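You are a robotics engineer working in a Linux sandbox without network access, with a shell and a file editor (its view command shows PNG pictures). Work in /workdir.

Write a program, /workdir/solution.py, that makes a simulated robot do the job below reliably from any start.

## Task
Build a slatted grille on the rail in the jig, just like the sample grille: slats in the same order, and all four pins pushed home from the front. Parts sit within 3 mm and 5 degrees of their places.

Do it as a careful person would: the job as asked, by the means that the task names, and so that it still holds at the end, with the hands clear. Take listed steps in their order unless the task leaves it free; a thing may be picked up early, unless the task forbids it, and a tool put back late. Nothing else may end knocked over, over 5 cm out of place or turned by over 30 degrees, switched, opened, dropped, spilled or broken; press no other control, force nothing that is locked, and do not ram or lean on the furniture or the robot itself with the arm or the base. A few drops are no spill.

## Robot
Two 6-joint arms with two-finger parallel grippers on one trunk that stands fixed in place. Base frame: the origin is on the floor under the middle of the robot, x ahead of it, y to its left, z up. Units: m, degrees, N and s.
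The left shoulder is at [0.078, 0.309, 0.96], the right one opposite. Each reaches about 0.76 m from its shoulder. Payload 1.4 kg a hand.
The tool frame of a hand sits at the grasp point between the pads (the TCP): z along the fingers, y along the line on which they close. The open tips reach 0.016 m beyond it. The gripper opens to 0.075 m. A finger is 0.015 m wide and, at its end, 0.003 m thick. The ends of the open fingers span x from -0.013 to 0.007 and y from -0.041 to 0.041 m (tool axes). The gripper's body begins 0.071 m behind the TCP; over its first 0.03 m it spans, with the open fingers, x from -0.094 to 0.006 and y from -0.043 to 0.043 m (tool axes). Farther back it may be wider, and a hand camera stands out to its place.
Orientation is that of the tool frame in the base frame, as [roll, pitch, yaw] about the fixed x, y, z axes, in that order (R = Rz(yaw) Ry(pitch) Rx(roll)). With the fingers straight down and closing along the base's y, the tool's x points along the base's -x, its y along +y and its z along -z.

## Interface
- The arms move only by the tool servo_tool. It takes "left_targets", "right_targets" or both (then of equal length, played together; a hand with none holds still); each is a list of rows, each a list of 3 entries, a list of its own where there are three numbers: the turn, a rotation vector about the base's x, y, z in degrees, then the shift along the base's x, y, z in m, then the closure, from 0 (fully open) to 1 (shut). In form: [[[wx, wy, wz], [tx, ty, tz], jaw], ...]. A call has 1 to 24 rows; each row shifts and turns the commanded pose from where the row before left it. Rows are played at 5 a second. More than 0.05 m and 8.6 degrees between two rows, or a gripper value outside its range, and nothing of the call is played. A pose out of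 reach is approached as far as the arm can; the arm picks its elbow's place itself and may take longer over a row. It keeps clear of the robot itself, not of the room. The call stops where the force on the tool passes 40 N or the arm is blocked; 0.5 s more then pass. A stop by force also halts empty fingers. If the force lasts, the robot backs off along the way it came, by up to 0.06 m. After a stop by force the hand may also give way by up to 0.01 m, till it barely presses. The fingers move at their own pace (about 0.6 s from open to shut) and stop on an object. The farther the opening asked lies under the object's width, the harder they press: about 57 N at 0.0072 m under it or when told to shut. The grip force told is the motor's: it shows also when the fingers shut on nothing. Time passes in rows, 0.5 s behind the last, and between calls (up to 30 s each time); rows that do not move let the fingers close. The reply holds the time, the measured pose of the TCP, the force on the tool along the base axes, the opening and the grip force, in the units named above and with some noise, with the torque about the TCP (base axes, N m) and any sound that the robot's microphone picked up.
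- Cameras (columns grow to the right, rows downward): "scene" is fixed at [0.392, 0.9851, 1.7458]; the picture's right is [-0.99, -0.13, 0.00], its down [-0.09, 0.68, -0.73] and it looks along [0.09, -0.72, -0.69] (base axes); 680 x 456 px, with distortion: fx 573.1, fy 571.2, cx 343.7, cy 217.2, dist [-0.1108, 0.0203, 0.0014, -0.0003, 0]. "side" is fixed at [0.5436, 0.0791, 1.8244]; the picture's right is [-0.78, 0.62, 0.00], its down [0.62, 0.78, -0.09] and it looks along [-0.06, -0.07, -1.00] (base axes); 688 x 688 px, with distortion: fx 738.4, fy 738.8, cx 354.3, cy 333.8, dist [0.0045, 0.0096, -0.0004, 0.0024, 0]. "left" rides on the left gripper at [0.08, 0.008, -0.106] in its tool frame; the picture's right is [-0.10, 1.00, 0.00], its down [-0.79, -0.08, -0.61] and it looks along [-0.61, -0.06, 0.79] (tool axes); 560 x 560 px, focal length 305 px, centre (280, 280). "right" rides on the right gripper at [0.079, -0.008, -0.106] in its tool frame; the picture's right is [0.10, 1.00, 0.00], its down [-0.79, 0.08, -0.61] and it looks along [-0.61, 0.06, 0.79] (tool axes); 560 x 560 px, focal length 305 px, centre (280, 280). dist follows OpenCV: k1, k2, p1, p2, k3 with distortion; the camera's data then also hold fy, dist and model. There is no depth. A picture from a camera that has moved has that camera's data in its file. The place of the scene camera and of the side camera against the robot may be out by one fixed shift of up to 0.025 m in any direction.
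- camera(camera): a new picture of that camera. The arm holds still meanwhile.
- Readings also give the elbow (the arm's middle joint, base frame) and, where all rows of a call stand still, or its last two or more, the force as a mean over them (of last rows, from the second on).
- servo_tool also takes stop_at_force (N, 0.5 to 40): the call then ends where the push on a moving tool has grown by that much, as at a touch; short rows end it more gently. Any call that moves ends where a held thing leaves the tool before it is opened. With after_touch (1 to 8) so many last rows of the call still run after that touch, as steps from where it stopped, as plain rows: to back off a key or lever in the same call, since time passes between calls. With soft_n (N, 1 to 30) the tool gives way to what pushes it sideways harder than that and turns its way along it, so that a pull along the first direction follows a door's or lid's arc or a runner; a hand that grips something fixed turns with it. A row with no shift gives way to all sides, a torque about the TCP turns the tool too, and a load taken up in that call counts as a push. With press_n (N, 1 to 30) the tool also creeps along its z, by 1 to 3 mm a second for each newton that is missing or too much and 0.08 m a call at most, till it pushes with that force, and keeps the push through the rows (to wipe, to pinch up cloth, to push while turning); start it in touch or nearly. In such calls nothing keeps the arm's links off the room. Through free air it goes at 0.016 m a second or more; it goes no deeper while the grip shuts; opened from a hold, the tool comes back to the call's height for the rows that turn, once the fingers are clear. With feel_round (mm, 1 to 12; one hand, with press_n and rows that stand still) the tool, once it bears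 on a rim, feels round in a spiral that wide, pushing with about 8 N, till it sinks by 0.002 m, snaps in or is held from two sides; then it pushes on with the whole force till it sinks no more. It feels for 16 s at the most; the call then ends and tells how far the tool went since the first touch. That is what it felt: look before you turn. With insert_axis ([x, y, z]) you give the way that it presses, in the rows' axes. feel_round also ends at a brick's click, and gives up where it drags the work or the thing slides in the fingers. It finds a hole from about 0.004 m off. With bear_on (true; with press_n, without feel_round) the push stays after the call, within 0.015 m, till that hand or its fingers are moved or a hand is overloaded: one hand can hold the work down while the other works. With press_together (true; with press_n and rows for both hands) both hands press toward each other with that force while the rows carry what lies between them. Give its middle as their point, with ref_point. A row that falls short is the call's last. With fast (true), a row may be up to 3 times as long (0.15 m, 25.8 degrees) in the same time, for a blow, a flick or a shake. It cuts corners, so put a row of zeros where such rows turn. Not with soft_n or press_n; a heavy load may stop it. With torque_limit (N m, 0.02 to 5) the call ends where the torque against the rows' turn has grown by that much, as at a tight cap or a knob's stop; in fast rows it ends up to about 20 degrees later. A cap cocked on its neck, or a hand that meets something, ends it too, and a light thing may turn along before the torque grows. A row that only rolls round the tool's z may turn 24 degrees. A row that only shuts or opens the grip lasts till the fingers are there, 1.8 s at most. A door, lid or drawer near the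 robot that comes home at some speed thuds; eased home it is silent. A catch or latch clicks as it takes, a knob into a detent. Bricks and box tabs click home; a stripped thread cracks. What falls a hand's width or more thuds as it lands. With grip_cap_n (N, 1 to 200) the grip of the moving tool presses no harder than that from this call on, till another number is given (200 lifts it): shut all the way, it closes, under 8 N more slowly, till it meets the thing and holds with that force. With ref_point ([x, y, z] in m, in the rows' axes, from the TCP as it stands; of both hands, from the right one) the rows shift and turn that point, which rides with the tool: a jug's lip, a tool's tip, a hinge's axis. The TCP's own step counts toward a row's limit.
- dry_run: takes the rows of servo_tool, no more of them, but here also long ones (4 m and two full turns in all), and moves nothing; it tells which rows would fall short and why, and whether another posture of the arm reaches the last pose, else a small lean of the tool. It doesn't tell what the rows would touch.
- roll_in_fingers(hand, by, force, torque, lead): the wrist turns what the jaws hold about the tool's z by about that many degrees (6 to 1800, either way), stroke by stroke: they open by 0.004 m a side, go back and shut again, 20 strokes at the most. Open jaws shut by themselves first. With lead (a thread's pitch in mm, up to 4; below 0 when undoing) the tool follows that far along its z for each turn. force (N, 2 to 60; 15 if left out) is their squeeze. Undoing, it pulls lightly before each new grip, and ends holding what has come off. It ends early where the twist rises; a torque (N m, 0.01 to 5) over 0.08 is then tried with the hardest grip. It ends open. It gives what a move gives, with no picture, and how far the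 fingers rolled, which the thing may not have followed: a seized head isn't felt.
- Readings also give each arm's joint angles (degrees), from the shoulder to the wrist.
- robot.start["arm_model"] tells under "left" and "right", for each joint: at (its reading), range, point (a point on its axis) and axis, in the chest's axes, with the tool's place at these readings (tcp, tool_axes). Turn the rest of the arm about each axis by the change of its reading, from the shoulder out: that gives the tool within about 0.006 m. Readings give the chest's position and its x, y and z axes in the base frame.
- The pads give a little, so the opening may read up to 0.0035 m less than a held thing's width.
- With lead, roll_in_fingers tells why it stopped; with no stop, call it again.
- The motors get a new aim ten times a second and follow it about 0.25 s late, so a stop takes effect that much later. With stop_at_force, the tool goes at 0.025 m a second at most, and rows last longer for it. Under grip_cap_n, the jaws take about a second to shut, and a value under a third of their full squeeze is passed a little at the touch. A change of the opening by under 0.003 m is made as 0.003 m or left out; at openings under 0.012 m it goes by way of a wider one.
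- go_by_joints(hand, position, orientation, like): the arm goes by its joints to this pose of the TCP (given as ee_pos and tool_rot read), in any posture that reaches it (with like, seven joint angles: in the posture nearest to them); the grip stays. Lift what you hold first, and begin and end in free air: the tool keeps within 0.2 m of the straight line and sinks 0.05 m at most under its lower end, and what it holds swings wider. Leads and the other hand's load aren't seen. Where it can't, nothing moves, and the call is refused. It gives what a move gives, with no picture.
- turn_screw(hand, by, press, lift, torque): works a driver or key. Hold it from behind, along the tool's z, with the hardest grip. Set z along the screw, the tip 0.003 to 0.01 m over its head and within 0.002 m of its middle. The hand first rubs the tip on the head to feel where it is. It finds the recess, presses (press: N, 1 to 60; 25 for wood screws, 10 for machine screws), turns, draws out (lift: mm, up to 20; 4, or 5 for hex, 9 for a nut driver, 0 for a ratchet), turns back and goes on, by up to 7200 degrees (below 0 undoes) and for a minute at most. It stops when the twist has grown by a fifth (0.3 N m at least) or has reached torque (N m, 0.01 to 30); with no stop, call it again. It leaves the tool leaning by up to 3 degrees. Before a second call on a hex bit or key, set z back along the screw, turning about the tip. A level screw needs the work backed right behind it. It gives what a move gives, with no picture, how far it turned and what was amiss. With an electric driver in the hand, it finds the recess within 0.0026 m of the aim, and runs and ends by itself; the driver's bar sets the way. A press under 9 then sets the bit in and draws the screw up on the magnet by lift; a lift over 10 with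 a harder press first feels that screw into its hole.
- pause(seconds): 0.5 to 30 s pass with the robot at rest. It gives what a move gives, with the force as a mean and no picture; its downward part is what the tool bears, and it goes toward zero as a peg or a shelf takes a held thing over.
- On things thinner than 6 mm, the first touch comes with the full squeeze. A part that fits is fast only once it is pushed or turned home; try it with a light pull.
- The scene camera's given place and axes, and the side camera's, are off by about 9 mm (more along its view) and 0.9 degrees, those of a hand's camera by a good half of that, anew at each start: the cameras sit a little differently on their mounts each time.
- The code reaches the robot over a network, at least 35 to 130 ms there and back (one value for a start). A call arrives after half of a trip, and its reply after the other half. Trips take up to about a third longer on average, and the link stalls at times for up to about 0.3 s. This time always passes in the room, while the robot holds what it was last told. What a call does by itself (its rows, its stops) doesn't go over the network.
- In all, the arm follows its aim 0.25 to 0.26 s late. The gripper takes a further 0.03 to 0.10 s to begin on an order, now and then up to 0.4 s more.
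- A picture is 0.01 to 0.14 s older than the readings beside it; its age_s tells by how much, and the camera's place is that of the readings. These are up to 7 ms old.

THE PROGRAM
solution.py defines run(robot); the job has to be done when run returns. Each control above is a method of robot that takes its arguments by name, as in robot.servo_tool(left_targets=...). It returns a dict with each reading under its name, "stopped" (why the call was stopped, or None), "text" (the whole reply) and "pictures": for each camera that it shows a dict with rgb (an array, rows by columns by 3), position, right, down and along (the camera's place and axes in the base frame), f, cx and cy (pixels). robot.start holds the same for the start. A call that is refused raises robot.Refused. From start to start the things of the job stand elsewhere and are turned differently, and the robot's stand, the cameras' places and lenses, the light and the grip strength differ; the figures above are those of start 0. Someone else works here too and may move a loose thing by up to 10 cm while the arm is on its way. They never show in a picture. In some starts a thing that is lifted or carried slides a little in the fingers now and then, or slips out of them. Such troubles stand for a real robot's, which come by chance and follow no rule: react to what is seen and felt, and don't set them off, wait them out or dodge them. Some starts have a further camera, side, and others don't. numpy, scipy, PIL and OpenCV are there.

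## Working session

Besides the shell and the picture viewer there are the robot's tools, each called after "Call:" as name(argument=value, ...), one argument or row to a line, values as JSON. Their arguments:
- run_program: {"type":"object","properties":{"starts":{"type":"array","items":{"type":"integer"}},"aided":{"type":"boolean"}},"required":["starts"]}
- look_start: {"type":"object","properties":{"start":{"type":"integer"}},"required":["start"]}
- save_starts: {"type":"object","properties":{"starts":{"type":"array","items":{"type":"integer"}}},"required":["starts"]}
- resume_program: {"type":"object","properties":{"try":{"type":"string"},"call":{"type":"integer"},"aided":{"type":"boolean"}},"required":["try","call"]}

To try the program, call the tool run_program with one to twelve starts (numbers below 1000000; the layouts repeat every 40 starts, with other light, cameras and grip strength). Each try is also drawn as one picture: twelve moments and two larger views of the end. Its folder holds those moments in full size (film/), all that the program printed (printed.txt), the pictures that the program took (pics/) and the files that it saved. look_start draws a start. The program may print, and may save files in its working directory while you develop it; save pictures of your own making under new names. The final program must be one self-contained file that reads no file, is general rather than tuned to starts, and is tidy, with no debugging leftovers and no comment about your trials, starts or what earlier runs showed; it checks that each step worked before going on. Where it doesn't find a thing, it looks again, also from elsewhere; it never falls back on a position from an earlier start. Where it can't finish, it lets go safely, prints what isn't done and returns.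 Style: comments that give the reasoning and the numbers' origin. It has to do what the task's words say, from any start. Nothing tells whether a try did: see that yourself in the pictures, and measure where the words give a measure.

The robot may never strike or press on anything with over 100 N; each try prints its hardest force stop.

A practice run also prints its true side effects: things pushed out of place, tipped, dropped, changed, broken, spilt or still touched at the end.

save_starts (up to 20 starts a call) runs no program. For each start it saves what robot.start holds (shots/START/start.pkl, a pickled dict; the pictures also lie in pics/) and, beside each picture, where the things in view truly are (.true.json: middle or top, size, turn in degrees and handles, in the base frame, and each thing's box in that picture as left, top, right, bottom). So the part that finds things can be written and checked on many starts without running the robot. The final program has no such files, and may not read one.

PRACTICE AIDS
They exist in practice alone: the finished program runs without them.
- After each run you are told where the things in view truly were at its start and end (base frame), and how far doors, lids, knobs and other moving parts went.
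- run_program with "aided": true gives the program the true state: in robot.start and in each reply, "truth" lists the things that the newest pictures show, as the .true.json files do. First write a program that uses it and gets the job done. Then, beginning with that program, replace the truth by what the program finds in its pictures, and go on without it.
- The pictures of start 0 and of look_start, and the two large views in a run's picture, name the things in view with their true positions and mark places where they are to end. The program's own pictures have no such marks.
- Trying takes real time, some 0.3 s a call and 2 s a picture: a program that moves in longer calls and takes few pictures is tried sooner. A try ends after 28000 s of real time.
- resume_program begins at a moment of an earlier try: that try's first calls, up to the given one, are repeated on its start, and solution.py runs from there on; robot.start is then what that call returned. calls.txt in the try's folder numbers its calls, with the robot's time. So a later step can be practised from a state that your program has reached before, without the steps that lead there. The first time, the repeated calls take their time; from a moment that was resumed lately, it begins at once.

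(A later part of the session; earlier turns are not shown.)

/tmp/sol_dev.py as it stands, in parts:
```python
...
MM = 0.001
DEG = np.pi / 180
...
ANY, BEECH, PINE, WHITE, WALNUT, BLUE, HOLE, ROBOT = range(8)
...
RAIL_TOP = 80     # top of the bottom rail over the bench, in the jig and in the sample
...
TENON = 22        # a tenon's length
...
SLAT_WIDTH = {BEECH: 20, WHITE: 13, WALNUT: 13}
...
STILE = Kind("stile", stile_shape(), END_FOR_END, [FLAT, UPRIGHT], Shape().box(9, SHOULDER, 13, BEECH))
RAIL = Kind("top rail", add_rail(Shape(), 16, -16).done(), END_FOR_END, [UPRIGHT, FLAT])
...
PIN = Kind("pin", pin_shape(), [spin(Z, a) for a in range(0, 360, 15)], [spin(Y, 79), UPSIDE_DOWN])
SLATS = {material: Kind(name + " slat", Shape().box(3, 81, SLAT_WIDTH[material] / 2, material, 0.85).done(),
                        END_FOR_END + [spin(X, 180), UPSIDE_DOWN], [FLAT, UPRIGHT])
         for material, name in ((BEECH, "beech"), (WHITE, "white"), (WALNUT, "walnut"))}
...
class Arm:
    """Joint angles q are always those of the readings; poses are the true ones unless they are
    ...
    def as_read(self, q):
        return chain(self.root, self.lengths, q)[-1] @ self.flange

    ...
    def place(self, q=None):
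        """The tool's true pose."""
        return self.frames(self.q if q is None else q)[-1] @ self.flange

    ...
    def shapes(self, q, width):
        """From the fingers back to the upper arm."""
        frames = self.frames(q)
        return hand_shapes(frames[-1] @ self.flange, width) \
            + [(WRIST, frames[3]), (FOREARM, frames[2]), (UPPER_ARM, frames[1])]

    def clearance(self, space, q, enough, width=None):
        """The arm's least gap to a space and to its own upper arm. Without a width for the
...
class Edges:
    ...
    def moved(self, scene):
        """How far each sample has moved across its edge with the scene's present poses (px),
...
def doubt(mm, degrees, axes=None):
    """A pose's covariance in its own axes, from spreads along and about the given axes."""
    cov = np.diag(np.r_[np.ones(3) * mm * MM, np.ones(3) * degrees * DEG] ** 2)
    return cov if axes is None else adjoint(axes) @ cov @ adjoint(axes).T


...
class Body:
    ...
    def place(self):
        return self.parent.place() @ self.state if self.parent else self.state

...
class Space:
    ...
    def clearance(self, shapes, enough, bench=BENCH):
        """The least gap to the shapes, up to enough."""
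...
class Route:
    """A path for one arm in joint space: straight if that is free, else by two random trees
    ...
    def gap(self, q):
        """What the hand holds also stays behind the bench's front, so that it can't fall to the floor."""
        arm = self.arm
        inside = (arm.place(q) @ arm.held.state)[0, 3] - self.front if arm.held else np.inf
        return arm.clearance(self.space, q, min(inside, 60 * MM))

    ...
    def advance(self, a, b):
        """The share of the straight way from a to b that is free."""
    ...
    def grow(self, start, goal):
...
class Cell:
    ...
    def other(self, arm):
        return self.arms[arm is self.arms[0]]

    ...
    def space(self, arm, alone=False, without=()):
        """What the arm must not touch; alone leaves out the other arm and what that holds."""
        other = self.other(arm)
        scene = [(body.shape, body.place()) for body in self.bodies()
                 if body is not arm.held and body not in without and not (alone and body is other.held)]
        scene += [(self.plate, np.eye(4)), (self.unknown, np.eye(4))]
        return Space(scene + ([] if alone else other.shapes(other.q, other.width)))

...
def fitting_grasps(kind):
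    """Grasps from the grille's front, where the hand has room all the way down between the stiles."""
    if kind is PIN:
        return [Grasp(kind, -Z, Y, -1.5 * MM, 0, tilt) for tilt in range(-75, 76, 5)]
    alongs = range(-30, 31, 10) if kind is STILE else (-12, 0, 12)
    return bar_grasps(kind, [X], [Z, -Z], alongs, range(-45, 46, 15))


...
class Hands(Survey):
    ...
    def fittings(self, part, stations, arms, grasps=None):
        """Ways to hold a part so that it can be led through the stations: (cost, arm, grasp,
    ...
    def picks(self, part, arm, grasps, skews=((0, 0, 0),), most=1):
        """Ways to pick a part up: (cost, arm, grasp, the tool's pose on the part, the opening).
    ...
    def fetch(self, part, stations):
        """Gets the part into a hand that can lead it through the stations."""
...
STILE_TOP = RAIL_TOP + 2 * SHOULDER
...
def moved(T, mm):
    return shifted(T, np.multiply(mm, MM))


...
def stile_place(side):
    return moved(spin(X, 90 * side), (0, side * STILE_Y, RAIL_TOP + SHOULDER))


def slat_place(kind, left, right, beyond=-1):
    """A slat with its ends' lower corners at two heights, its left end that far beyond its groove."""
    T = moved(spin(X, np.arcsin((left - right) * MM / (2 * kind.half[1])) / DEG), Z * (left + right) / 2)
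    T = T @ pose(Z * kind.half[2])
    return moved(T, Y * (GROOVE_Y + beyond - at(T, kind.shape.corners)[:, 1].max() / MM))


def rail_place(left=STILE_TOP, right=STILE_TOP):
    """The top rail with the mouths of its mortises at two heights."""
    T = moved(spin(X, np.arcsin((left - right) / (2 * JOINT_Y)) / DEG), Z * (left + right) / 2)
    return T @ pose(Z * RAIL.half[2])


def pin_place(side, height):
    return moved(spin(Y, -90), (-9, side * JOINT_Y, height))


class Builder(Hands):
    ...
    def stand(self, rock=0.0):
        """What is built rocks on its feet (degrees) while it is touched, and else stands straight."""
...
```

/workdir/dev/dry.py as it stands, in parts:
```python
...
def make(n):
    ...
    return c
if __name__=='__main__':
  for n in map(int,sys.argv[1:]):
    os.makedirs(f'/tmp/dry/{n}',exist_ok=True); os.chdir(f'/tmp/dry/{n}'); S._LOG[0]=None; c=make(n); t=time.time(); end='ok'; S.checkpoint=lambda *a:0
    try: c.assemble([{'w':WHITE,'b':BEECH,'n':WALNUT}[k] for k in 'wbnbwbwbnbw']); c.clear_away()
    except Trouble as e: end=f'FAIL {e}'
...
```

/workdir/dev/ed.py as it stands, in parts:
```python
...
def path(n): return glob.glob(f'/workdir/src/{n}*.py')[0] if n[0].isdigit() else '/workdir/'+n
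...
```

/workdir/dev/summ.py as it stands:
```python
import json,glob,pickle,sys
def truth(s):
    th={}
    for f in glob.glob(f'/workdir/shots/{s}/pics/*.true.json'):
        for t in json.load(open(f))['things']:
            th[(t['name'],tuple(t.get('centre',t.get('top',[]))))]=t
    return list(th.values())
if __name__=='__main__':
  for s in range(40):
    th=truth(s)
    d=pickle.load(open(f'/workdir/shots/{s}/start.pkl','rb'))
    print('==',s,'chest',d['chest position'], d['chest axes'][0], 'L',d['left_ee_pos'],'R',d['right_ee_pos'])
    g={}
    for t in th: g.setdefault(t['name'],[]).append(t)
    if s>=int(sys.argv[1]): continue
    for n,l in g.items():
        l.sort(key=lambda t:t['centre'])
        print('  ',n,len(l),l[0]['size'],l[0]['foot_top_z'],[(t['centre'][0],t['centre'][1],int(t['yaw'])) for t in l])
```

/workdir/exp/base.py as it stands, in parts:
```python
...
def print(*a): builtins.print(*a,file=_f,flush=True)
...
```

```bash
cd /workdir && cat /tmp/d0.txt | tail -1; grep -E "PICK|TROUBLE|PUSH|SET" /tmp/dry/0/out.txt | tail -22 | cut -c1-200; grep -E "PICK|TROUBLE|PUSH|SET" /tmp/dry/16/out.txt | tail -22 | cut -c1-200; cat dev/lib.py; ./py - <<'E'
import sys; sys.path.insert(0,'dev')
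import summ
for n in range(40):
    th=summ.truth(n); b=min(t['centre'] for t in th if t['name']=='white slat'); print(n,round(b[0]+.19,3),round(b[1]+.27,3),end=' | ')
E
```

```text
2 [ 0.445 -0.03 ] ok 18 172 s 1522 pass 12 drag 0 ["out of the right arm's reach 6 ['persist', 'add', 'set_slat', 'lead', 'glide', 'slide']", "out of the right arm's reach 6 ['persist', 'add', 'set_slat', 'lead', 'glide', 'slide']", "out of the right arm's reach 6 ['persist', 'add', 'set_slat', 'lead', 'glide', 'slide']"]
[0] PICK walnut slat right 2.6 [  -0.6  -46.6   15.3 -119.4  118.1    3.1] [  2. -25.  38.  69.  10. -88.]
[0] SET walnut slat
[0] PICK beech slat left 1.0 [   0.    45.     9.1  127.3 -127.3    0. ] [  9. -25.  39.  75.   0. -81.]
[0] SET beech slat
[0] PICK white slat right 0.8 [   0.    45.    12.6  127.3 -127.3    0. ] [ 17. -31.  53.  69.   0. -73.]
[0] SET white slat
[0] PICK top rail right 8.0 [ -4.4 -67.2  12.2 -88.3 101.3  13.1] [  4. -18.  36.  30.  23. -51.]
[0] SET top rail
[0] PICK pin left 2.2 [ -5.2   0.   16.8   0.  145.    0. ] [ -8. -22.  36.  41.   5.  -7.]
[0] PUSH left 2.2 [ 0.95 -0.3  -0.03] [-30. -67. 113. -45.  12.  85.]
[0]   PUSHED [-0.  0.  0.]
[0] SET pin
[0] PICK pin left 2.2 [ -5.2   0.   16.8   0.  145.    0. ] [ -3. -24.  39.  39.   2.  -3.]
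[0] PUSH left 2.4 [ 0.98 -0.18  0.09] [-44. -53.  87. -41.  33. -17.]
[0]   PUSHED [0. 0. 0.]
[0] SET pin
[0] TROUBLE no way to pick up the pin 7 ['persist', 'add', 'set_pin', 'bring', 'fetch', 'take_up', 'draw_near']
[0] TROUBLE no way to pick up the pin 7 ['persist', 'add', 'set_pin', 'bring', 'fetch', 'take_up', 'draw_near']
[0] TROUBLE no way to pick up the pin 7 ['persist', 'add', 'set_pin', 'bring', 'fetch', 'take_up', 'draw_near']
[0] TROUBLE no way to pick up the pin 7 ['persist', 'add', 'set_pin', 'bring', 'fetch', 'take_up', 'draw_near']
[0] TROUBLE no way to pick up the pin 7 ['persist', 'add', 'set_pin', 'bring', 'fetch', 'take_up', 'draw_near']
[0] TROUBLE no way to pick up the pin 7 ['persist', 'add', 'set_pin', 'bring', 'fetch', 'take_up', 'draw_near']
[0] SET walnut slat
[0] PICK beech slat left 0.9 [   0.    45.     9.1  127.3 -127.3    0. ] [  3. -26.  43.  73.   0. -87.]
[0] SET beech slat
[0] PICK white slat right 0.8 [   0.    45.    12.6  127.3 -127.3    0. ] [ 11. -34.  59.  66.   0. -79.]
[0] SET white slat
[0] PICK top rail right 2.2 [  0.   85.8  13.  104.1 104.1 -37.9] [  1. -18.  32.  36.  -9.  10.]
[0] SET top rail
[0] PICK pin left 2.2 [ -5.    1.3  16.8  19.  143.9  -6. ] [-11. -19.  30.  43.  -2.   3.]
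[0] PUSH left 2.3 [ 0.97 -0.24  0.01] [-37. -62. 104. -42.  22.  67.]
[0]   PUSHED [-0.  0.  0.]
[0] SET pin
[0] PICK pin left 2.4 [ -5.    1.3  16.8  19.  143.9  -6. ] [ -7. -22.  36.  41.  -5.   7.]
[0] PUSH left 2.6 [ 0.99 -0.13  0.03] [-47. -46.  78. -34.  39. -70.]
[0]   PUSHED [0. 0. 0.]
[0] SET pin
[0] PICK pin left 5.1 [ -5.2   0.   16.8   0.  145.    0. ] [ -4. -24.  39.  39.   2.  -3.]
[0] TROUBLE no free way for the left arm 5 ['persist', 'add', 'set_pin', 'bring', 'travel']
[0] TROUBLE no free way for the left arm 5 ['persist', 'add', 'set_pin', 'bring', 'travel']
[0] TROUBLE no room to put down the pin 3 ['persist', 'back_out', 'put_down']
[0] TROUBLE no free way for the left arm 5 ['persist', 'add', 'set_pin', 'bring', 'travel']
[0] TROUBLE no room to put down the pin 3 ['persist', 'back_out', 'put_down']
[0] TROUBLE no free way for the left arm 5 ['persist', 'add', 'set_pin', 'bring', 'travel']
import glob,types,numpy as np,cv2,pickle,os,sys
def source(): return ''.join(open(f).read() for f in sorted(glob.glob('/workdir/src/*.py')))+open('/workdir/dev/dbg.py').read()
_p=f'/tmp/sol_dev.py'; open(_p,'w').write(source())
S=types.ModuleType('S'); sys.modules['S']=S; exec(compile(source(),_p,'exec'),S.__dict__)
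def tile(ims,cols,out='/workdir/dev/a.png'):
    ims=list(ims)
    while len(ims)%cols: ims.append(np.zeros_like(ims[0]))
    cv2.imwrite(out,np.vstack([np.hstack(ims[i:i+cols]) for i in range(0,len(ims),cols)]))
class Done(Exception): pass
class Replay:
    "hands out a run's pictures in order, whatever is asked"
    Refused=RuntimeError
    def __init__(s,run):
        s.dir='/workdir/runs/'+run; s.start,s.rec=pickle.load(open(s.dir+'/rec.pkl','rb')); s.i=0
        F=sorted((f for f in glob.glob(s.dir+'/pics/*.png') if '/000_' not in f),key=lambda f:int(os.path.basename(f).split('_')[0])); s.files=dict(zip([r[0] for r in s.rec if r[1]=='camera'][::-1],F[::-1]))
        d='/tmp/rp/'+run; os.makedirs(d,exist_ok=True); os.chdir(d); S._LOG[0]=None
    def shots(s,c,first=0,last=10**9):
        for n,name,k,r in s.rec:
            if not first<n<=last: continue
            S.CALLS[0]=n
            if name=='camera':
                cam=k['camera']; s.now={'pictures':{cam:dict(r['pictures'][cam],rgb=cv2.imread(s.files[n])[:,:,::-1])}}
                yield c.shoot(c.arms[cam=='right'])
            else: c.take(r)
    def camera(s,camera): return s.now
def wire(shot,scene,sc=3,col=(0,255,0)):
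    im=cv2.resize(np.ascontiguousarray(np.asarray(shot.raw,np.uint8)[:,:,::-1]),None,fx=sc,fy=sc,interpolation=cv2.INTER_CUBIC)
    im=(255*(im/255.)**.7).astype(np.uint8)
    for sh,T in scene:
        for so in sh.solids:
            p=S.at(T,so.probes); p=p[p[:,2]>.02]
            for u in shot.project(p): cv2.circle(im,tuple(int(k) for k in np.clip(((u+.5)*sc-.5)*16,-1e6,1e6)),20,col,-1,cv2.LINE_AA,4)
    return im
def crop(im,u,h):
    im=np.pad(im,((h,h),(h,h),(0,0))); x,y=np.clip(np.int_(u),0,im.shape[0]-2*h); return im[y:y+2*h,x:x+2*h][::-1,::-1]
class Again(Replay):
    "hands out all of a run's replies in order"
    def next(s):
        if s.i>=len(s.rec): raise Done
        n,name,k,r=s.rec[s.i]; s.i+=1; S.CALLS[0]=n
        if name=='camera': cam=k['camera']; return {'pictures':{cam:dict(r['pictures'][cam],rgb=cv2.imread(s.files[n])[:,:,::-1])}}
        return r
    def camera(s,**k): return s.next()
    def servo_tool(s,**k): return s.next()
0 0.595 0.02 | 1 0.545 -0.03 | 2 0.445 -0.03 | 3 0.545 0.07 | 4 0.445 0.02 | 5 0.595 0.02 | 6 0.545 0.07 | 7 0.445 -0.03 | 8 0.545 -0.08 | 9 0.545 0.02 | 10 0.545 -0.08 | 11 0.495 -0.08 | 12 0.495 0.07 | 13 0.595 0.07 | 14 0.595 -0.03 | 15 0.445 0.02 | 16 0.595 -0.03 | 17 0.495 0.02 | 18 0.595 0.07 | 19 0.545 0.02 | 20 0.545 0.07 | 21 0.445 -0.03 | 22 0.495 0.12 | 23 0.445 0.02 | 24 0.495 -0.03 | 25 0.545 0.02 | 26 0.595 0.02 | 27 0.495 0.07 | 28 0.595 0.07 | 29 0.545 0.07 | 30 0.495 0.12 | 31 0.495 0.07 | 32 0.595 0.02 | 33 0.495 0.07 | 34 0.595 0.02 | 35 0.595 0.02 | 36 0.495 -0.03 | 37 0.545 0.12 | 38 0.595 0.02 | 39 0.545 0.12 | 
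```

View /workdir/start0/pics/000_scene.png

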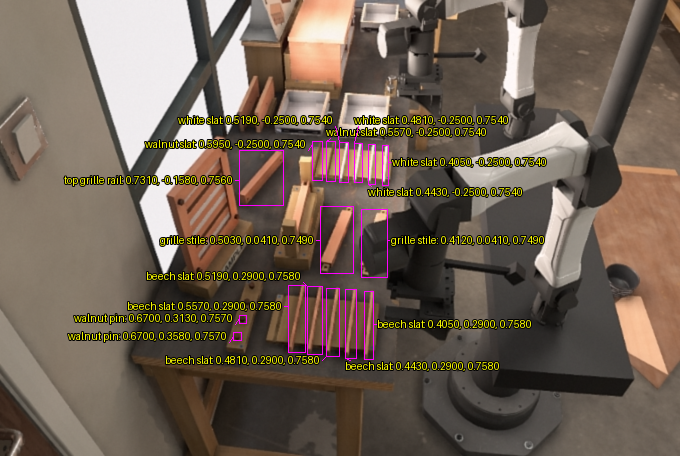

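```bash
cd /workdir && cat > dev/pin.py <<'E'
from dry import *
def built(n):
    c=make(n); J=c.jig.place(); order=[{'w':WHITE,'b':BEECH,'n':WALNUT}[k] for k in 'wbnbwbwbnbw']
    def put(kind,T):
        p=[p for p in c.parts if p.kind is kind and not p.built][0]; p.home=T; p.built=True
    put(STILE,stile_place(1)); put(STILE,stile_place(-1)); put(RAIL,rail_place()); z=RAIL_TOP
    for m in order: put(SLATS[m],slat_place(SLATS[m],z,z)); z+=SLAT_WIDTH[m]
    c.stand()
    for a in c.arms: a.q=a.parked; a.command=a.as_read(a.q)
    return c
def tilt(g): return round(np.degrees(np.arctan2(g.tool[0,2],-g.tool[2,2])))*-1
if __name__=='__main__':
  os.chdir('/tmp')
  for n in map(int,sys.argv[1:]):
    c=built(n); print(n,c.jig.place()[:2,3])
    for h in (STILE_TOP+11,69):
        for side in (1,-1):
            home=pin_place(side,h); f=c.fittings(c.parts[-1],[moved(home,-40*X),moved(home,-6*X)],c.arms)
            print(' ',h,side,[(a.name[0],tilt(g),round(k,1)) for k,a,g,_ in sorted(f,key=lambda e:tilt(e[2])) if a.side>0])
    for p in c.parts[-4:]:
        print('  pick',p.place()[:2,3],[(tilt(g),round(k[0],1)) for g in fitting_grasps(PIN) for k in c.picks(p,c.arms[0],[g])])
E
./py dev/pin.py 0 16 13 8 2 | sed 's/np.float64//g'
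```

```text
0 [0.595 0.02 ]
  270.0 1 [('l', -75, (4.2)), ('l', -70, (3.4)), ('l', -65, (3.0)), ('l', -60, (2.6)), ('l', -55, (2.3)), ('l', -50, (2.0)), ('l', -45, (1.7)), ('l', -40, (1.5)), ('l', -35, (1.2)), ('l', -30, (1.0)), ('l', -25, (0.8)), ('l', -20, (0.7)), ('l', -15, (0.6)), ('l', -10, (0.5)), ('l', -5, (0.5)), ('l', 0, (0.2)), ('l', 5, (0.2)), ('l', 10, (0.2)), ('l', 15, (0.2)), ('l', 20, (0.3)), ('l', 25, (0.5)), ('l', 30, (0.6)), ('l', 35, (0.8)), ('l', 40, (1.0)), ('l', 45, (1.3)), ('l', 50, (1.6)), ('l', 55, (1.9)), ('l', 60, (2.3)), ('l', 65, (2.9)), ('l', 70, (3.6))]
  270.0 -1 [('l', -45, (1.7)), ('l', -40, (1.5)), ('l', -35, (1.3)), ('l', -30, (1.2)), ('l', -25, (1.0)), ('l', -20, (1.0)), ('l', -15, (0.8)), ('l', -10, (0.8)), ('l', -5, (0.6)), ('l', 0, (0.5)), ('l', 5, (0.5)), ('l', 10, (0.4)), ('l', 15, (0.5)), ('l', 20, (0.5)), ('l', 25, (0.6)), ('l', 30, (0.8)), ('l', 35, (1.0)), ('l', 40, (1.2)), ('l', 45, (1.4)), ('l', 50, (1.7))]
  69 1 [('l', -55, (4.7)), ('l', 25, (0.5)), ('l', 30, (0.7)), ('l', 35, (0.9)), ('l', 40, (1.1)), ('l', 45, (1.4))]
  69 -1 [('l', -45, (2.2)), ('l', -40, (2.0)), ('l', -35, (1.9)), ('l', -30, (1.7)), ('l', -25, (1.5)), ('l', -20, (1.4)), ('l', -15, (1.5)), ('l', -10, (1.4)), ('l', -5, (1.1)), ('l', 0, (1.0)), ('l', 5, (0.9)), ('l', 10, (1.1)), ('l', 15, (1.2)), ('l', 20, (1.5)), ('l', 25, (0.7)), ('l', 30, (0.8)), ('l', 35, (1.0)), ('l', 40, (1.2)), ('l', 45, (1.4))]
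  pick [0.67   0.2225] [(-50, (1.6)), (-45, (1.3)), (-40, (1.1)), (-35, (0.9)), (-30, (4.1))]
  pick [0.67   0.2675] [(-50, (1.6)), (-45, (1.3)), (-40, (1.1)), (-35, (0.9)), (-30, (1.2))]
  pick [0.67   0.3125] [(-50, (1.6)), (-45, (1.3)), (-40, (1.1)), (-35, (0.9)), (-30, (1.2))]
  pick [0.67   0.3575] [(-50, (1.6)), (-45, (1.3)), (-40, (1.1)), (-35, (0.9)), (-30, (1.6))]
16 [ 0.595 -0.03 ]
  270.0 1 [('l', -75, (3.9)), ('l', -70, (3.4)), ('l', -65, (3.0)), ('l', -60, (2.6)), ('l', -55, (2.3)), ('l', -50, (2.0)), ('l', -45, (1.7)), ('l', -40, (1.4)), ('l', -35, (1.2)), ('l', -30, (1.0)), ('l', -25, (0.8)), ('l', -20, (0.7)), ('l', -15, (0.6)), ('l', -10, (0.5)), ('l', -5, (0.4)), ('l', 0, (0.3)), ('l', 5, (0.2)), ('l', 10, (0.2)), ('l', 15, (0.3)), ('l', 20, (0.4)), ('l', 25, (0.5)), ('l', 30, (0.6)), ('l', 35, (0.8)), ('l', 40, (1.1)), ('l', 45, (1.3)), ('l', 50, (1.6)), ('l', 55, (1.9)), ('l', 60, (2.3)), ('l', 65, (2.8)), ('l', 70, (3.4))]
  270.0 -1 [('l', -45, (1.8)), ('l', -40, (1.6)), ('l', -35, (1.4)), ('l', -30, (1.3)), ('l', -25, (1.2)), ('l', -20, (1.0)), ('l', -15, (0.9)), ('l', -10, (0.9)), ('l', -5, (0.8)), ('l', 0, (0.7)), ('l', 5, (0.6)), ('l', 10, (0.6)), ('l', 15, (0.6)), ('l', 20, (0.6)), ('l', 25, (0.7)), ('l', 30, (0.9)), ('l', 35, (1.0)), ('l', 40, (1.2)), ('l', 45, (1.5)), ('l', 50, (1.8))]
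  69 1 [('l', -60, (4.6)), ('l', -55, (4.1)), ('l', -35, (4.2)), ('l', 25, (0.6)), ('l', 30, (0.7)), ('l', 35, (0.9)), ('l', 40, (1.1)), ('l', 45, (1.4))]
  69 -1 [('l', -45, (2.2)), ('l', -40, (2.0)), ('l', -35, (1.8)), ('l', -30, (1.6)), ('l', -25, (1.5)), ('l', -20, (1.4)), ('l', -15, (1.2)), ('l', -10, (1.1)), ('l', -5, (1.0)), ('l', 0, (1.0)), ('l', 5, (1.3)), ('l', 25, (0.8)), ('l', 30, (0.9)), ('l', 35, (1.1)), ('l', 40, (1.3)), ('l', 45, (1.5))]
  pick [0.67   0.1725] [(-50, (1.6)), (-45, (1.3)), (-40, (1.1)), (-35, (1.0))]
  pick [0.67   0.2175] [(-50, (1.6)), (-45, (1.3)), (-40, (1.1)), (-35, (0.9))]
  pick [0.67   0.2625] [(-50, (1.6)), (-45, (1.3)), (-40, (1.1)), (-35, (0.9)), (-30, (1.3))]
  pick [0.67   0.3075] [(-50, (1.6)), (-45, (1.3)), (-40, (1.1)), (-35, (0.9)), (-30, (1.1))]
13 [0.595 0.07 ]
  270.0 1 [('l', -75, (5.3)), ('l', -70, (3.8)), ('l', -65, (3.0)), ('l', -60, (2.6)), ('l', -55, (2.3)), ('l', -50, (2.0)), ('l', -45, (1.7)), ('l', -40, (1.5)), ('l', -35, (1.3)), ('l', -30, (1.0)), ('l', -25, (0.8)), ('l', -20, (0.7)), ('l', -15, (0.6)), ('l', -10, (0.5)), ('l', -5, (0.5)), ('l', 0, (0.2)), ('l', 5, (0.1)), ('l', 10, (0.2)), ('l', 15, (0.2)), ('l', 20, (0.3)), ('l', 25, (0.5)), ('l', 30, (0.6)), ('l', 35, (0.8)), ('l', 40, (1.0)), ('l', 45, (1.3)), ('l', 50, (1.6)), ('l', 55, (2.0)), ('l', 60, (2.3)), ('l', 65, (3.0)), ('l', 70, (4.2))]
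  270.0 -1 [('l', -45, (1.7)), ('l', -40, (1.4)), ('l', -35, (1.2)), ('l', -30, (1.0)), ('l', -25, (0.9)), ('l', -20, (0.8)), ('l', -15, (0.7)), ('l', -10, (0.7)), ('l', -5, (0.5)), ('l', 0, (0.4)), ('l', 5, (0.4)), ('l', 10, (0.3)), ('l', 15, (0.4)), ('l', 20, (0.4)), ('l', 25, (0.6)), ('l', 30, (0.7)), ('l', 35, (0.9)), ('l', 40, (1.1)), ('l', 45, (1.4)), ('l', 50, (1.6)), ('l', 55, (2.2))]
  69 1 [('l', 25, (0.5)), ('l', 30, (0.7)), ('l', 35, (0.8)), ('l', 40, (1.1)), ('l', 45, (1.4))]
  69 -1 [('l', -45, (3.2)), ('l', -40, (3.4)), ('l', -35, (3.6)), ('l', -30, (3.5)), ('l', -25, (2.0)), ('l', -20, (2.7)), ('l', -10, (3.8)), ('l', -5, (2.2)), ('l', 0, (1.4)), ('l', 5, (1.0)), ('l', 10, (0.9)), ('l', 15, (1.0)), ('l', 20, (1.2)), ('l', 25, (0.7)), ('l', 30, (0.8)), ('l', 35, (0.9)), ('l', 40, (1.1)), ('l', 45, (1.4))]
  pick [0.67   0.2725] [(-50, (1.6)), (-45, (1.3)), (-40, (1.1)), (-35, (0.9)), (-30, (1.2))]
  pick [0.67   0.3175] [(-50, (1.6)), (-45, (1.3)), (-40, (1.1)), (-35, (0.9)), (-30, (1.2))]
  pick [0.67   0.3625] [(-50, (1.6)), (-45, (1.3)), (-40, (1.1)), (-35, (0.9)), (-30, (1.8))]
  pick [0.67   0.4075] [(-50, (1.6)), (-45, (1.3)), (-40, (1.1)), (-35, (1.0))]
8 [ 0.545 -0.08 ]
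  270.0 1 [('l', -75, (3.9)), ('l', -70, (3.5)), ('l', -65, (3.1)), ('l', -60, (2.7)), ('l', -55, (2.4)), ('l', -50, (2.1)), ('l', -45, (1.8)), ('l', -40, (1.6)), ('l', -35, (1.4)), ('l', -30, (1.2)), ('l', -25, (1.1)), ('l', -20, (1.0)), ('l', -15, (0.9)), ('l', -10, (0.8)), ('l', -5, (0.7)), ('l', 0, (0.5)), ('l', 5, (0.4)), ('l', 10, (0.4)), ('l', 15, (0.4)), ('l', 20, (0.5)), ('l', 25, (0.6)), ('l', 30, (0.7)), ('l', 35, (0.9)), ('l', 40, (1.1)), ('l', 45, (1.4)), ('l', 50, (1.6)), ('l', 55, (2.0)), ('l', 60, (2.3)), ('l', 65, (2.8)), ('l', 70, (3.3))]
  270.0 -1 [('l', -65, (6.9)), ('l', -60, (5.5)), ('l', -55, (4.6)), ('l', -50, (4.1)), ('l', -45, (2.2)), ('l', -40, (2.0)), ('l', -35, (1.8)), ('l', -30, (1.7)), ('l', -25, (1.6)), ('l', -20, (1.5)), ('l', -15, (1.4)), ('l', -10, (1.4)), ('l', -5, (1.4)), ('l', 0, (1.2)), ('l', 5, (1.0)), ('l', 10, (1.0)), ('l', 15, (1.0)), ('l', 20, (1.0)), ('l', 25, (1.0)), ('l', 30, (1.1)), ('l', 35, (1.3)), ('l', 40, (1.5)), ('l', 45, (1.7)), ('l', 50, (2.0))]
  69 1 [('l', -70, (5.8)), ('l', -65, (4.5)), ('l', 25, (0.7)), ('l', 30, (0.8)), ('l', 35, (1.0)), ('l', 40, (1.2)), ('l', 45, (1.6))]
  69 -1 [('l', -45, (2.4)), ('l', -40, (2.3)), ('l', -35, (2.1)), ('l', -30, (2.0)), ('l', -25, (1.9)), ('l', -20, (1.7)), ('l', -15, (1.6)), ('l', -10, (1.5)), ('l', -5, (1.4)), ('l', 0, (2.0)), ('l', 25, (1.1)), ('l', 30, (1.2)), ('l', 35, (1.3)), ('l', 40, (1.5)), ('l', 45, (1.7))]
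  pick [0.62   0.1225] [(-50, (1.6)), (-45, (1.3)), (-40, (1.1)), (-35, (0.8)), (-30, (0.7)), (-25, (0.9))]
  pick [0.62   0.1675] [(-50, (1.6)), (-45, (1.3)), (-40, (1.1)), (-35, (0.8)), (-30, (0.7)), (-25, (0.6)), (20, (3.2)), (25, (2.9)), (30, (2.8)), (35, (2.8))]
  pick [0.62   0.2125] [(-50, (1.6)), (-45, (1.3)), (-40, (1.0)), (-35, (0.8)), (-30, (0.6)), (-25, (0.5)), (-20, (1.0)), (25, (1.7)), (30, (1.2)), (35, (1.3))]
  pick [0.62   0.2575] [(-50, (1.6)), (-45, (1.3)), (-40, (1.0)), (-35, (0.8)), (-30, (0.6)), (-25, (0.5)), (-20, (0.6)), (10, (4.0)), (15, (2.0)), (20, (1.8)), (25, (1.7)), (30, (1.7)), (35, (1.8))]
2 [ 0.445 -0.03 ]
  270.0 1 [('l', -75, (4.4)), ('l', -70, (3.9)), ('l', -65, (3.6)), ('l', -60, (3.4)), ('l', -55, (2.9)), ('l', -50, (2.5)), ('l', -45, (2.1)), ('l', -40, (1.9)), ('l', -35, (1.8)), ('l', -30, (1.7)), ('l', -25, (1.6)), ('l', -20, (1.6)), ('l', -15, (1.6)), ('l', -10, (1.4)), ('l', -5, (1.3)), ('l', 0, (1.0)), ('l', 5, (0.9)), ('l', 10, (0.8)), ('l', 15, (0.8)), ('l', 20, (0.8)), ('l', 25, (0.8)), ('l', 30, (0.9)), ('l', 35, (1.0)), ('l', 40, (1.2)), ('l', 45, (1.4)), ('l', 50, (1.7)), ('l', 55, (2.0)), ('l', 60, (2.3)), ('l', 65, (2.8)), ('l', 70, (3.6))]
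  270.0 -1 [('l', -70, (6.5)), ('l', -65, (5.3)), ('l', -60, (4.5)), ('l', -55, (4.0)), ('l', -50, (3.6)), ('l', -45, (2.7)), ('l', -40, (2.6)), ('l', -35, (2.5)), ('l', -30, (2.4)), ('l', -25, (2.3)), ('l', -20, (2.3)), ('l', -15, (2.3)), ('l', -10, (2.3)), ('l', -5, (2.4)), ('l', 0, (2.1)), ('l', 5, (1.8)), ('l', 10, (1.6)), ('l', 15, (1.5)), ('l', 20, (1.5)), ('l', 25, (1.4)), ('l', 30, (1.5)), ('l', 35, (1.6)), ('l', 40, (1.7)), ('l', 45, (1.9)), ('l', 50, (2.1)), ('l', 55, (2.5)), ('l', 60, (4.0))]
  69 1 [('l', 25, (1.1)), ('l', 30, (1.2)), ('l', 35, (1.3)), ('l', 40, (1.4)), ('l', 45, (2.3))]
  69 -1 [('l', 10, (6.1)), ('l', 15, (5.4)), ('l', 20, (4.9)), ('l', 25, (1.6)), ('l', 30, (1.7)), ('l', 35, (1.7)), ('l', 40, (1.8)), ('l', 45, (2.0))]
  pick [0.52   0.1725] [(-50, (1.6)), (-45, (1.3)), (-40, (1.0)), (-35, (0.8)), (-30, (0.6)), (-25, (0.4)), (-20, (0.3)), (-15, (0.2)), (-10, (0.2)), (-5, (0.3)), (0, (0.3)), (5, (0.3)), (10, (0.4)), (15, (0.5)), (20, (0.6)), (25, (0.7)), (30, (0.8)), (35, (1.0))]
  pick [0.52   0.2175] [(-50, (1.6)), (-45, (1.3)), (-40, (1.0)), (-35, (0.8)), (-30, (0.6)), (-25, (0.4)), (-20, (0.3)), (-15, (0.2)), (-10, (0.2)), (-5, (0.2)), (0, (0.2)), (5, (0.2)), (10, (0.3)), (15, (0.4)), (20, (0.5)), (25, (0.6)), (30, (0.7)), (35, (0.9))]
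  pick [0.52   0.2625] [(-50, (1.6)), (-45, (1.3)), (-40, (1.1)), (-35, (0.8)), (-30, (0.6)), (-25, (0.4)), (-20, (0.3)), (-15, (0.2)), (-10, (0.2)), (-5, (0.2)), (0, (0.2)), (5, (0.2)), (10, (0.3)), (15, (0.3)), (20, (0.5)), (25, (0.6)), (30, (0.7)), (35, (0.9))]
  pick [0.52   0.3075] [(-50, (1.6)), (-45, (1.3)), (-40, (1.1)), (-35, (0.8)), (-30, (0.6)), (-25, (0.4)), (-20, (0.3)), (-15, (0.2)), (-10, (0.2)), (-5, (0.2)), (0, (0.2)), (5, (0.2)), (10, (0.3)), (15, (0.4)), (20, (0.5)), (25, (0.7)), (30, (0.8)), (35, (1.0))]
```

```bash
cd /workdir && grep -E "PICK|TROUBLE|PASS|DRAG|SET|CHECK" /tmp/dry/1/out.txt | grep -B4 -A8 TROUBLE | cut -c1-230; echo; grep -E "PICK|TROUBLE|PASS|DRAG|SET|CHECK" /tmp/dry/2/out.txt | cut -c1-200 | head -70; tail -3 /tmp/dry/3/out.txt;  grep -E "TROUBLE" /tmp/dry/3/out.txt
```

```text
[0] PASS 4.7 [ 0.4  -0.    0.82] [ 0.9 -0.3  0.2] [1.  0.3 0. ] -2 [ 20. -55. 107. -11.  37.  50.] [-30. -58.  96.  17. -26. -21.]
[0] SET white slat
[0] PICK top rail right 3.2 [  -2.1   45.    11.9 -122.   122.   -10.7] [  9. -26.  43.  63.  -2. -79.]
[0] PASS 6.5 [ 0.43 -0.12  0.83] [-0.   0.9  0.5] [ 1.  -0.3  0. ] 2 [  4. -42.  72.  74.  27.  85.] [-59. -44.  99. -26.  49. -89.]
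[0] TROUBLE no free way for the right arm 8 ['persist', 'add', 'set_rail', 'bring', 'fetch', 'pass_on', 'hand_over', 'travel']
[0] PASS 6.5 [ 0.43 -0.12  0.83] [-0.   0.9  0.5] [ 1.  -0.3  0. ] 2 [  4. -42.  72.  74.  27.  85.] [-59. -44.  99. -26.  49. -89.]
[0] TROUBLE no free way for the right arm 8 ['persist', 'add', 'set_rail', 'bring', 'fetch', 'pass_on', 'hand_over', 'travel']
[0] TROUBLE no free way for the right arm 4 ['persist', 'back_out', 'put_down', 'travel']
[0] PASS 6.5 [ 0.43 -0.12  0.83] [-0.   0.9  0.5] [ 1.  -0.3  0. ] 2 [  4. -42.  72.  74.  27.  85.] [-59. -44.  99. -26.  49. -89.]
[0] TROUBLE no free way for the right arm 8 ['persist', 'add', 'set_rail', 'bring', 'fetch', 'pass_on', 'hand_over', 'travel']
[0] PICK top rail right 0.7 [  0.  -45.   12.1 127.3 127.3   0. ] [ 17. -48.  83.  55.   0.  70.]
[0] PASS 6.0 [ 0.43 -0.12  0.83] [-0.   0.9  0.5] [ 1.  -0.3  0. ] 2 [  4. -42.  72.  74.  27.  85.] [-59. -44.  99. -26.  49. -89.]
[0] SET top rail
[0] PICK pin left 1.6 [ -3.7   1.   17.   20.3 153.8  -4.5] [-13. -23.  35.  53.  -1.   2.]
[0] SET pin
[0] PICK pin left 2.0 [ -3.7   1.   17.   20.3 153.8  -4.5] [ -8. -26.  40.  50.  -3.   6.]
[0] SET pin
[0] PICK pin left 2.5 [  -1.9   -3.3   16.6 -142.5  -82.3  -31.6] [-15. -19.  34.  68.  24. 106.]

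[0] PICK stile right 2.2 [ -5.1   0.    0.  -69.3  69.3 -69.3] [ 55. -58. 108.  40.   1. -45.]
[0] SET stile
[0] PICK stile left 2.4 [-5.1 10.   0.  69.3 69.3 69.3] [-49. -34.  61.  63.  -1.  35.]
[0] SET stile
[0] PICK white slat right 0.9 [   0.    45.    12.6  127.3 -127.3    0. ] [ 25. -77. 134.  33.   0. -65.]
[0] PASS 10.7 [ 0.38 -0.11  0.88] [-0.5 -0.5 -0.7] [1. 0. 0.] -12 [ -2. -52. 105.  60.  59.  97.] [-62. -61.  92.  13.  46. -69.]
[0] SET white slat
[0] PICK beech slat left 0.9 [  0.  -45.    9.1 127.3 127.3   0. ] [-37. -72. 127.  35.  -1.  53.]
[0] PASS 10.7 [0.33 0.12 0.86] [-1.   0.1 -0. ] [ 1.  -0.3  0. ] 2 [-16. -64.  88.  58. -25. -14.] [  59.  -58.  123.  -41.   10. -102.]
[0] TROUBLE out of the right arm's reach 6 ['persist', 'add', 'set_slat', 'lead', 'glide', 'slide']
[0] TROUBLE out of the right arm's reach 6 ['persist', 'add', 'set_slat', 'lead', 'glide', 'slide']
[0] PICK beech slat right 4.0 [-12.    2.3   0.  -61.5  80.2 -80.2] [ 32. -57. 110.  41.  15.  75.]
[0] TROUBLE out of the right arm's reach 6 ['persist', 'add', 'set_slat', 'lead', 'glide', 'slide']
[0] TROUBLE out of the right arm's reach 6 ['persist', 'add', 'set_slat', 'lead', 'glide', 'slide']
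[0] PICK beech slat left 3.9 [-11.1  12.    0.  -69.3  69.3 -69.3] [-56. -35.  62.  63.  -1. -50.]
[0] SET beech slat
[0] PICK walnut slat right 0.8 [   0.    43.4   13.5 -122.   122.    10.7] [ 10. -57.  99.  46.  10. -80.]
[0] PASS 8.8 [ 0.3  -0.18  0.83] [ 1.   0.2 -0.1] [1. 0. 0.] -12 [ -1. -57. 101.  52.  51.  -7.] [-65. -55.  92.  16. -14.  96.]
[0] SET walnut slat
[0] PICK beech slat left 0.8 [   0.    45.     9.1  127.3 -127.3    0. ] [  7. -74. 130.  35.   0. -83.]
[0] PASS 10.7 [0.33 0.12 0.86] [-1.   0.1 -0. ] [ 1.  -0.3  0. ] -10 [-16. -64.  88.  58. -25. -14.] [  57.  -57.  121.  -40.   11. -103.]
[0] TROUBLE out of the right arm's reach 6 ['persist', 'add', 'set_slat', 'lead', 'glide', 'slide']
[0] TROUBLE out of the right arm's reach 6 ['persist', 'add', 'set_slat', 'lead', 'glide', 'slide']
[0] PICK beech slat left 3.8 [-11.1   0.    0.  -69.3  69.3 -69.3] [-62. -24.  39.  74.  -1. -35.]
[0] SET beech slat
[0] PICK white slat right 0.7 [   0.    45.    12.6  127.3 -127.3    0. ] [ 21. -72. 126.  36.   0. -69.]
[0] PASS 9.0 [ 0.38 -0.11  0.88] [-0.5 -0.5 -0.7] [1. 0. 0.] -12 [ -2. -52. 105.  60.  59.  97.] [-62. -61.  92.  13.  46. -69.]
[0] SET white slat
[0] PICK beech slat left 0.7 [  0.  -45.    9.1 127.3 127.3   0. ] [-29. -62. 111.  42.  -0.  61.]
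[0] PASS 10.1 [0.3  0.12 0.86] [ 1.  -0.2 -0.1] [1. 0. 0.] -12 [-14. -60.  90.  63. -39.  -1.] [ 63. -69. 116.  -9.  13. -96.]
[0] SET beech slat
[0] PICK white slat right 0.7 [   0.    45.    12.6  127.3 -127.3    0. ] [ 18. -66. 117.  39.   0. -72.]
[0] PASS 8.5 [ 0.38 -0.11  0.88] [-0.5 -0.5 -0.7] [1. 0. 0.] -12 [ -2. -52. 105.  60.  59.  97.] [-62. -61.  92.  13.  46. -69.]
[0] SET white slat
[0] PICK beech slat left 0.7 [  0.  -45.    9.1 127.3 127.3   0. ] [-26. -57. 102.  46.  -0.  64.]
[0] PASS 8.6 [0.3  0.12 0.86] [ 1.  -0.2 -0.1] [1. 0. 0.] 0 [-14. -60.  90.  63. -39.  -1.] [ 61. -68. 116.  -8.  15. -97.]
[0] SET beech slat
[0] PICK walnut slat right 0.8 [   0.    43.4   13.5 -122.   122.    10.7] [  9. -51.  88.  51.  10. -81.]
[0] PASS 7.7 [ 0.3  -0.18  0.83] [ 1.   0.2 -0.1] [1. 0. 0.] 0 [ -1. -57. 101.  52.  51.  -7.] [-63. -55.  91.  16. -15.  98.]
[0] SET walnut slat
[0] PICK beech slat left 0.7 [  0.  -43.4  10.  122.  122.  -10.7] [-19. -55.  96.  46. -10.  71.]
[0] PASS 8.0 [0.3  0.12 0.86] [ 1.  -0.2 -0.1] [1. 0. 0.] 0 [-14. -69. 102.  47. -39.  -9.] [ 61. -68. 116.  -8.  15. -97.]
[0] SET beech slat
[0] PICK white slat right 0.7 [   0.    45.    12.6  127.3 -127.3    0. ] [ 16. -60. 107.  43.   0. -74.]
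[0] PASS 7.9 [ 0.38 -0.11  0.88] [-0.5 -0.5 -0.7] [1.  0.3 0. ] -2 [ -2. -52. 105.  60.  59.  97.] [-58. -62.  89.  21.  29. -69.]
[0] SET white slat
[0] PICK top rail right 1.3 [ -0.   49.5  13.5 110.4 110.4 -29.6] [ 11. -21.  33.  66. -28.  66.]
[0] PASS 6.7 [ 0.35 -0.03  0.87] [0.6 0.6 0.5] [ 1.  -0.3  0. ] 2 [ 21. -74. 141. -36.  49.   4.] [-45. -76. 126. -16.   2. -62.]
[0] SET top rail
[0] PICK pin left 1.2 [   0.4    1.5   16.3  104.6 -136.3    9.2] [ -7. -30.  51.  71. -10. -82.]
[0] SET pin
[0] PICK pin left 1.9 [  -0.6   -2.3   16.5 -134.8 -103.5  -17.8] [-21. -33.  58.  67.  15.  84.]
[0] SET pin
[0] PICK pin left 1.7 [  -1.    -3.7   16.6 -128.8  -98.8  -28.6] [-19. -34.  64.  62.  25.  86.]
[0] SET pin
[0] PICK pin left 2.3 [  -1.    -3.7   16.6 -128.8  -98.8  -28.6] [-13. -37.  70.  56.  25.  92.]
[0] SET pin
[0] SET pin
[0] SET pin
[0] SET pin
[0] SET pin
[0]   PROUD pin 1.0 [[-1.0, 0.0, 0.0]]
[0] SET pin
[0] PICK pin left 1.6 [ -3.1   0.   17.    0.  160.    0. ] [  2. -21.  29.  61.  -1.   2.]
```

```bash
cd /workdir && cat > dev/q3.py <<'E'
from pin import *
os.chdir('/tmp')
n=int(sys.argv[1]); c=built(n); r=c.parts[2]; r.built=False; r.put(make(n).parts[2].place(),doubt(0,0))
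tips=STILE_TOP+TENON
try: c.fetch(r,[rail_place(tips + 20, tips + 30), rail_place(STILE_TOP + 8, STILE_TOP + 8)]); print('ok')
except Trouble as e:
    print(e); a=r.parent; sp=c.space(a); print(r.place()[:3,3],r.place()[:3,1],c.patch, a.q/DEG)
    for sh in a.shapes(a.q,a.width)[:-1]+[(r.shape,r.place())]: print(sp.clearance([sh],.06))
    o=c.other(a); print(o.q/DEG)
    g=np.array([4,-42,72,74,27,85])*DEG; print(a.clearance(sp,g,.06), Route(a,sp,a.q,g,c.front,c.random).ends)
E
./py dev/q3.py 1
```

```text
no free way for the right arm
[ 0.592 -0.309  0.786] [-0.0349 -0.9994  0.    ] (array([ 0.288, -0.43 ]), array([0.8565, 0.4   ])) [  9.1351 -28.4547  40.7468  67.7652  -1.8047 -78.9969]
0.009836232268081127
0.014187278357744554
0.013768937029569023
0.06
0.04038120139771165
0.036549924765606145
0.020654629087059104
[  15. -115.   95.   75.    0.    0.]
0.026070748630996232 [(array([ 0.1594, -0.4966,  0.7112,  1.1827, -0.0315, -1.3788]), np.float64(0.009836232268081127)), (array([ 0.0698, -0.733 ,  1.2566,  1.2915,  0.4712,  1.4835]), np.float64(0.026070748630996232))]
```

```bash
cd /workdir && cat >> dev/q3.py <<'E'
    R=Route(a,sp,a.q,g,c.front,c.random)
    print([round(R.gap(a.q+s*(g-a.q))/MM) for s in np.linspace(0,1,30)])
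    for k in range(12):
        aim = a.q + R.random.random() * (g - a.q) + (0, -0.2, -0.1, 0, 0, 0) + R.random.normal(size=6) * R.random.uniform(0.03, 0.2) / np.maximum(Arm.LEVERS, 0.3)
        print(round(R.advance(a.q,aim),2),round(R.advance(g,aim),2),end=' | ')
    t=time.time(); print([R.grow(a.q,g) is not None for _ in range(10)],time.time()-t)
    import traceback; tb=e.__traceback__
    while tb.tb_next: tb=tb.tb_next
    L=tb.tb_frame.f_locals; print(L['goal']/DEG,L['free'],a.clearance(sp,L['goal'],.06))
E
./py dev/q3.py 1 | tail -5
```

```text
[  15. -115.   95.   75.    0.    0.]
0.026070748630996232 [(array([ 0.1594, -0.4966,  0.7112,  1.1827, -0.0315, -1.3788]), np.float64(0.009836232268081127)), (array([ 0.0698, -0.733 ,  1.2566,  1.2915,  0.4712,  1.4835]), np.float64(0.026070748630996232))]
[10, 5, 5, 2, -2, -6, -7, -7, -8, -6, -5, -2, 0, 5, 9, 18, 18, 17, 17, 18, 18, 19, 19, 20, 21, 23, 23, 24, 25, 26]
0.04 1.0 | 0.0 0.18 | 0.02 1.0 | 0.02 0.21 | 0.01 0.16 | 0.02 0.23 | 0.0 1.0 | 0.0 1.0 | 0.03 0.69 | 0.01 0.23 | 0.04 1.0 | 0.02 0.19 | [False, False, False, False, False, False, False, False, False, False] 6.171787977218628
[  3.6278 -42.2746  72.4311  74.2848  27.2259  85.4679] True 0.0270930928725982
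```

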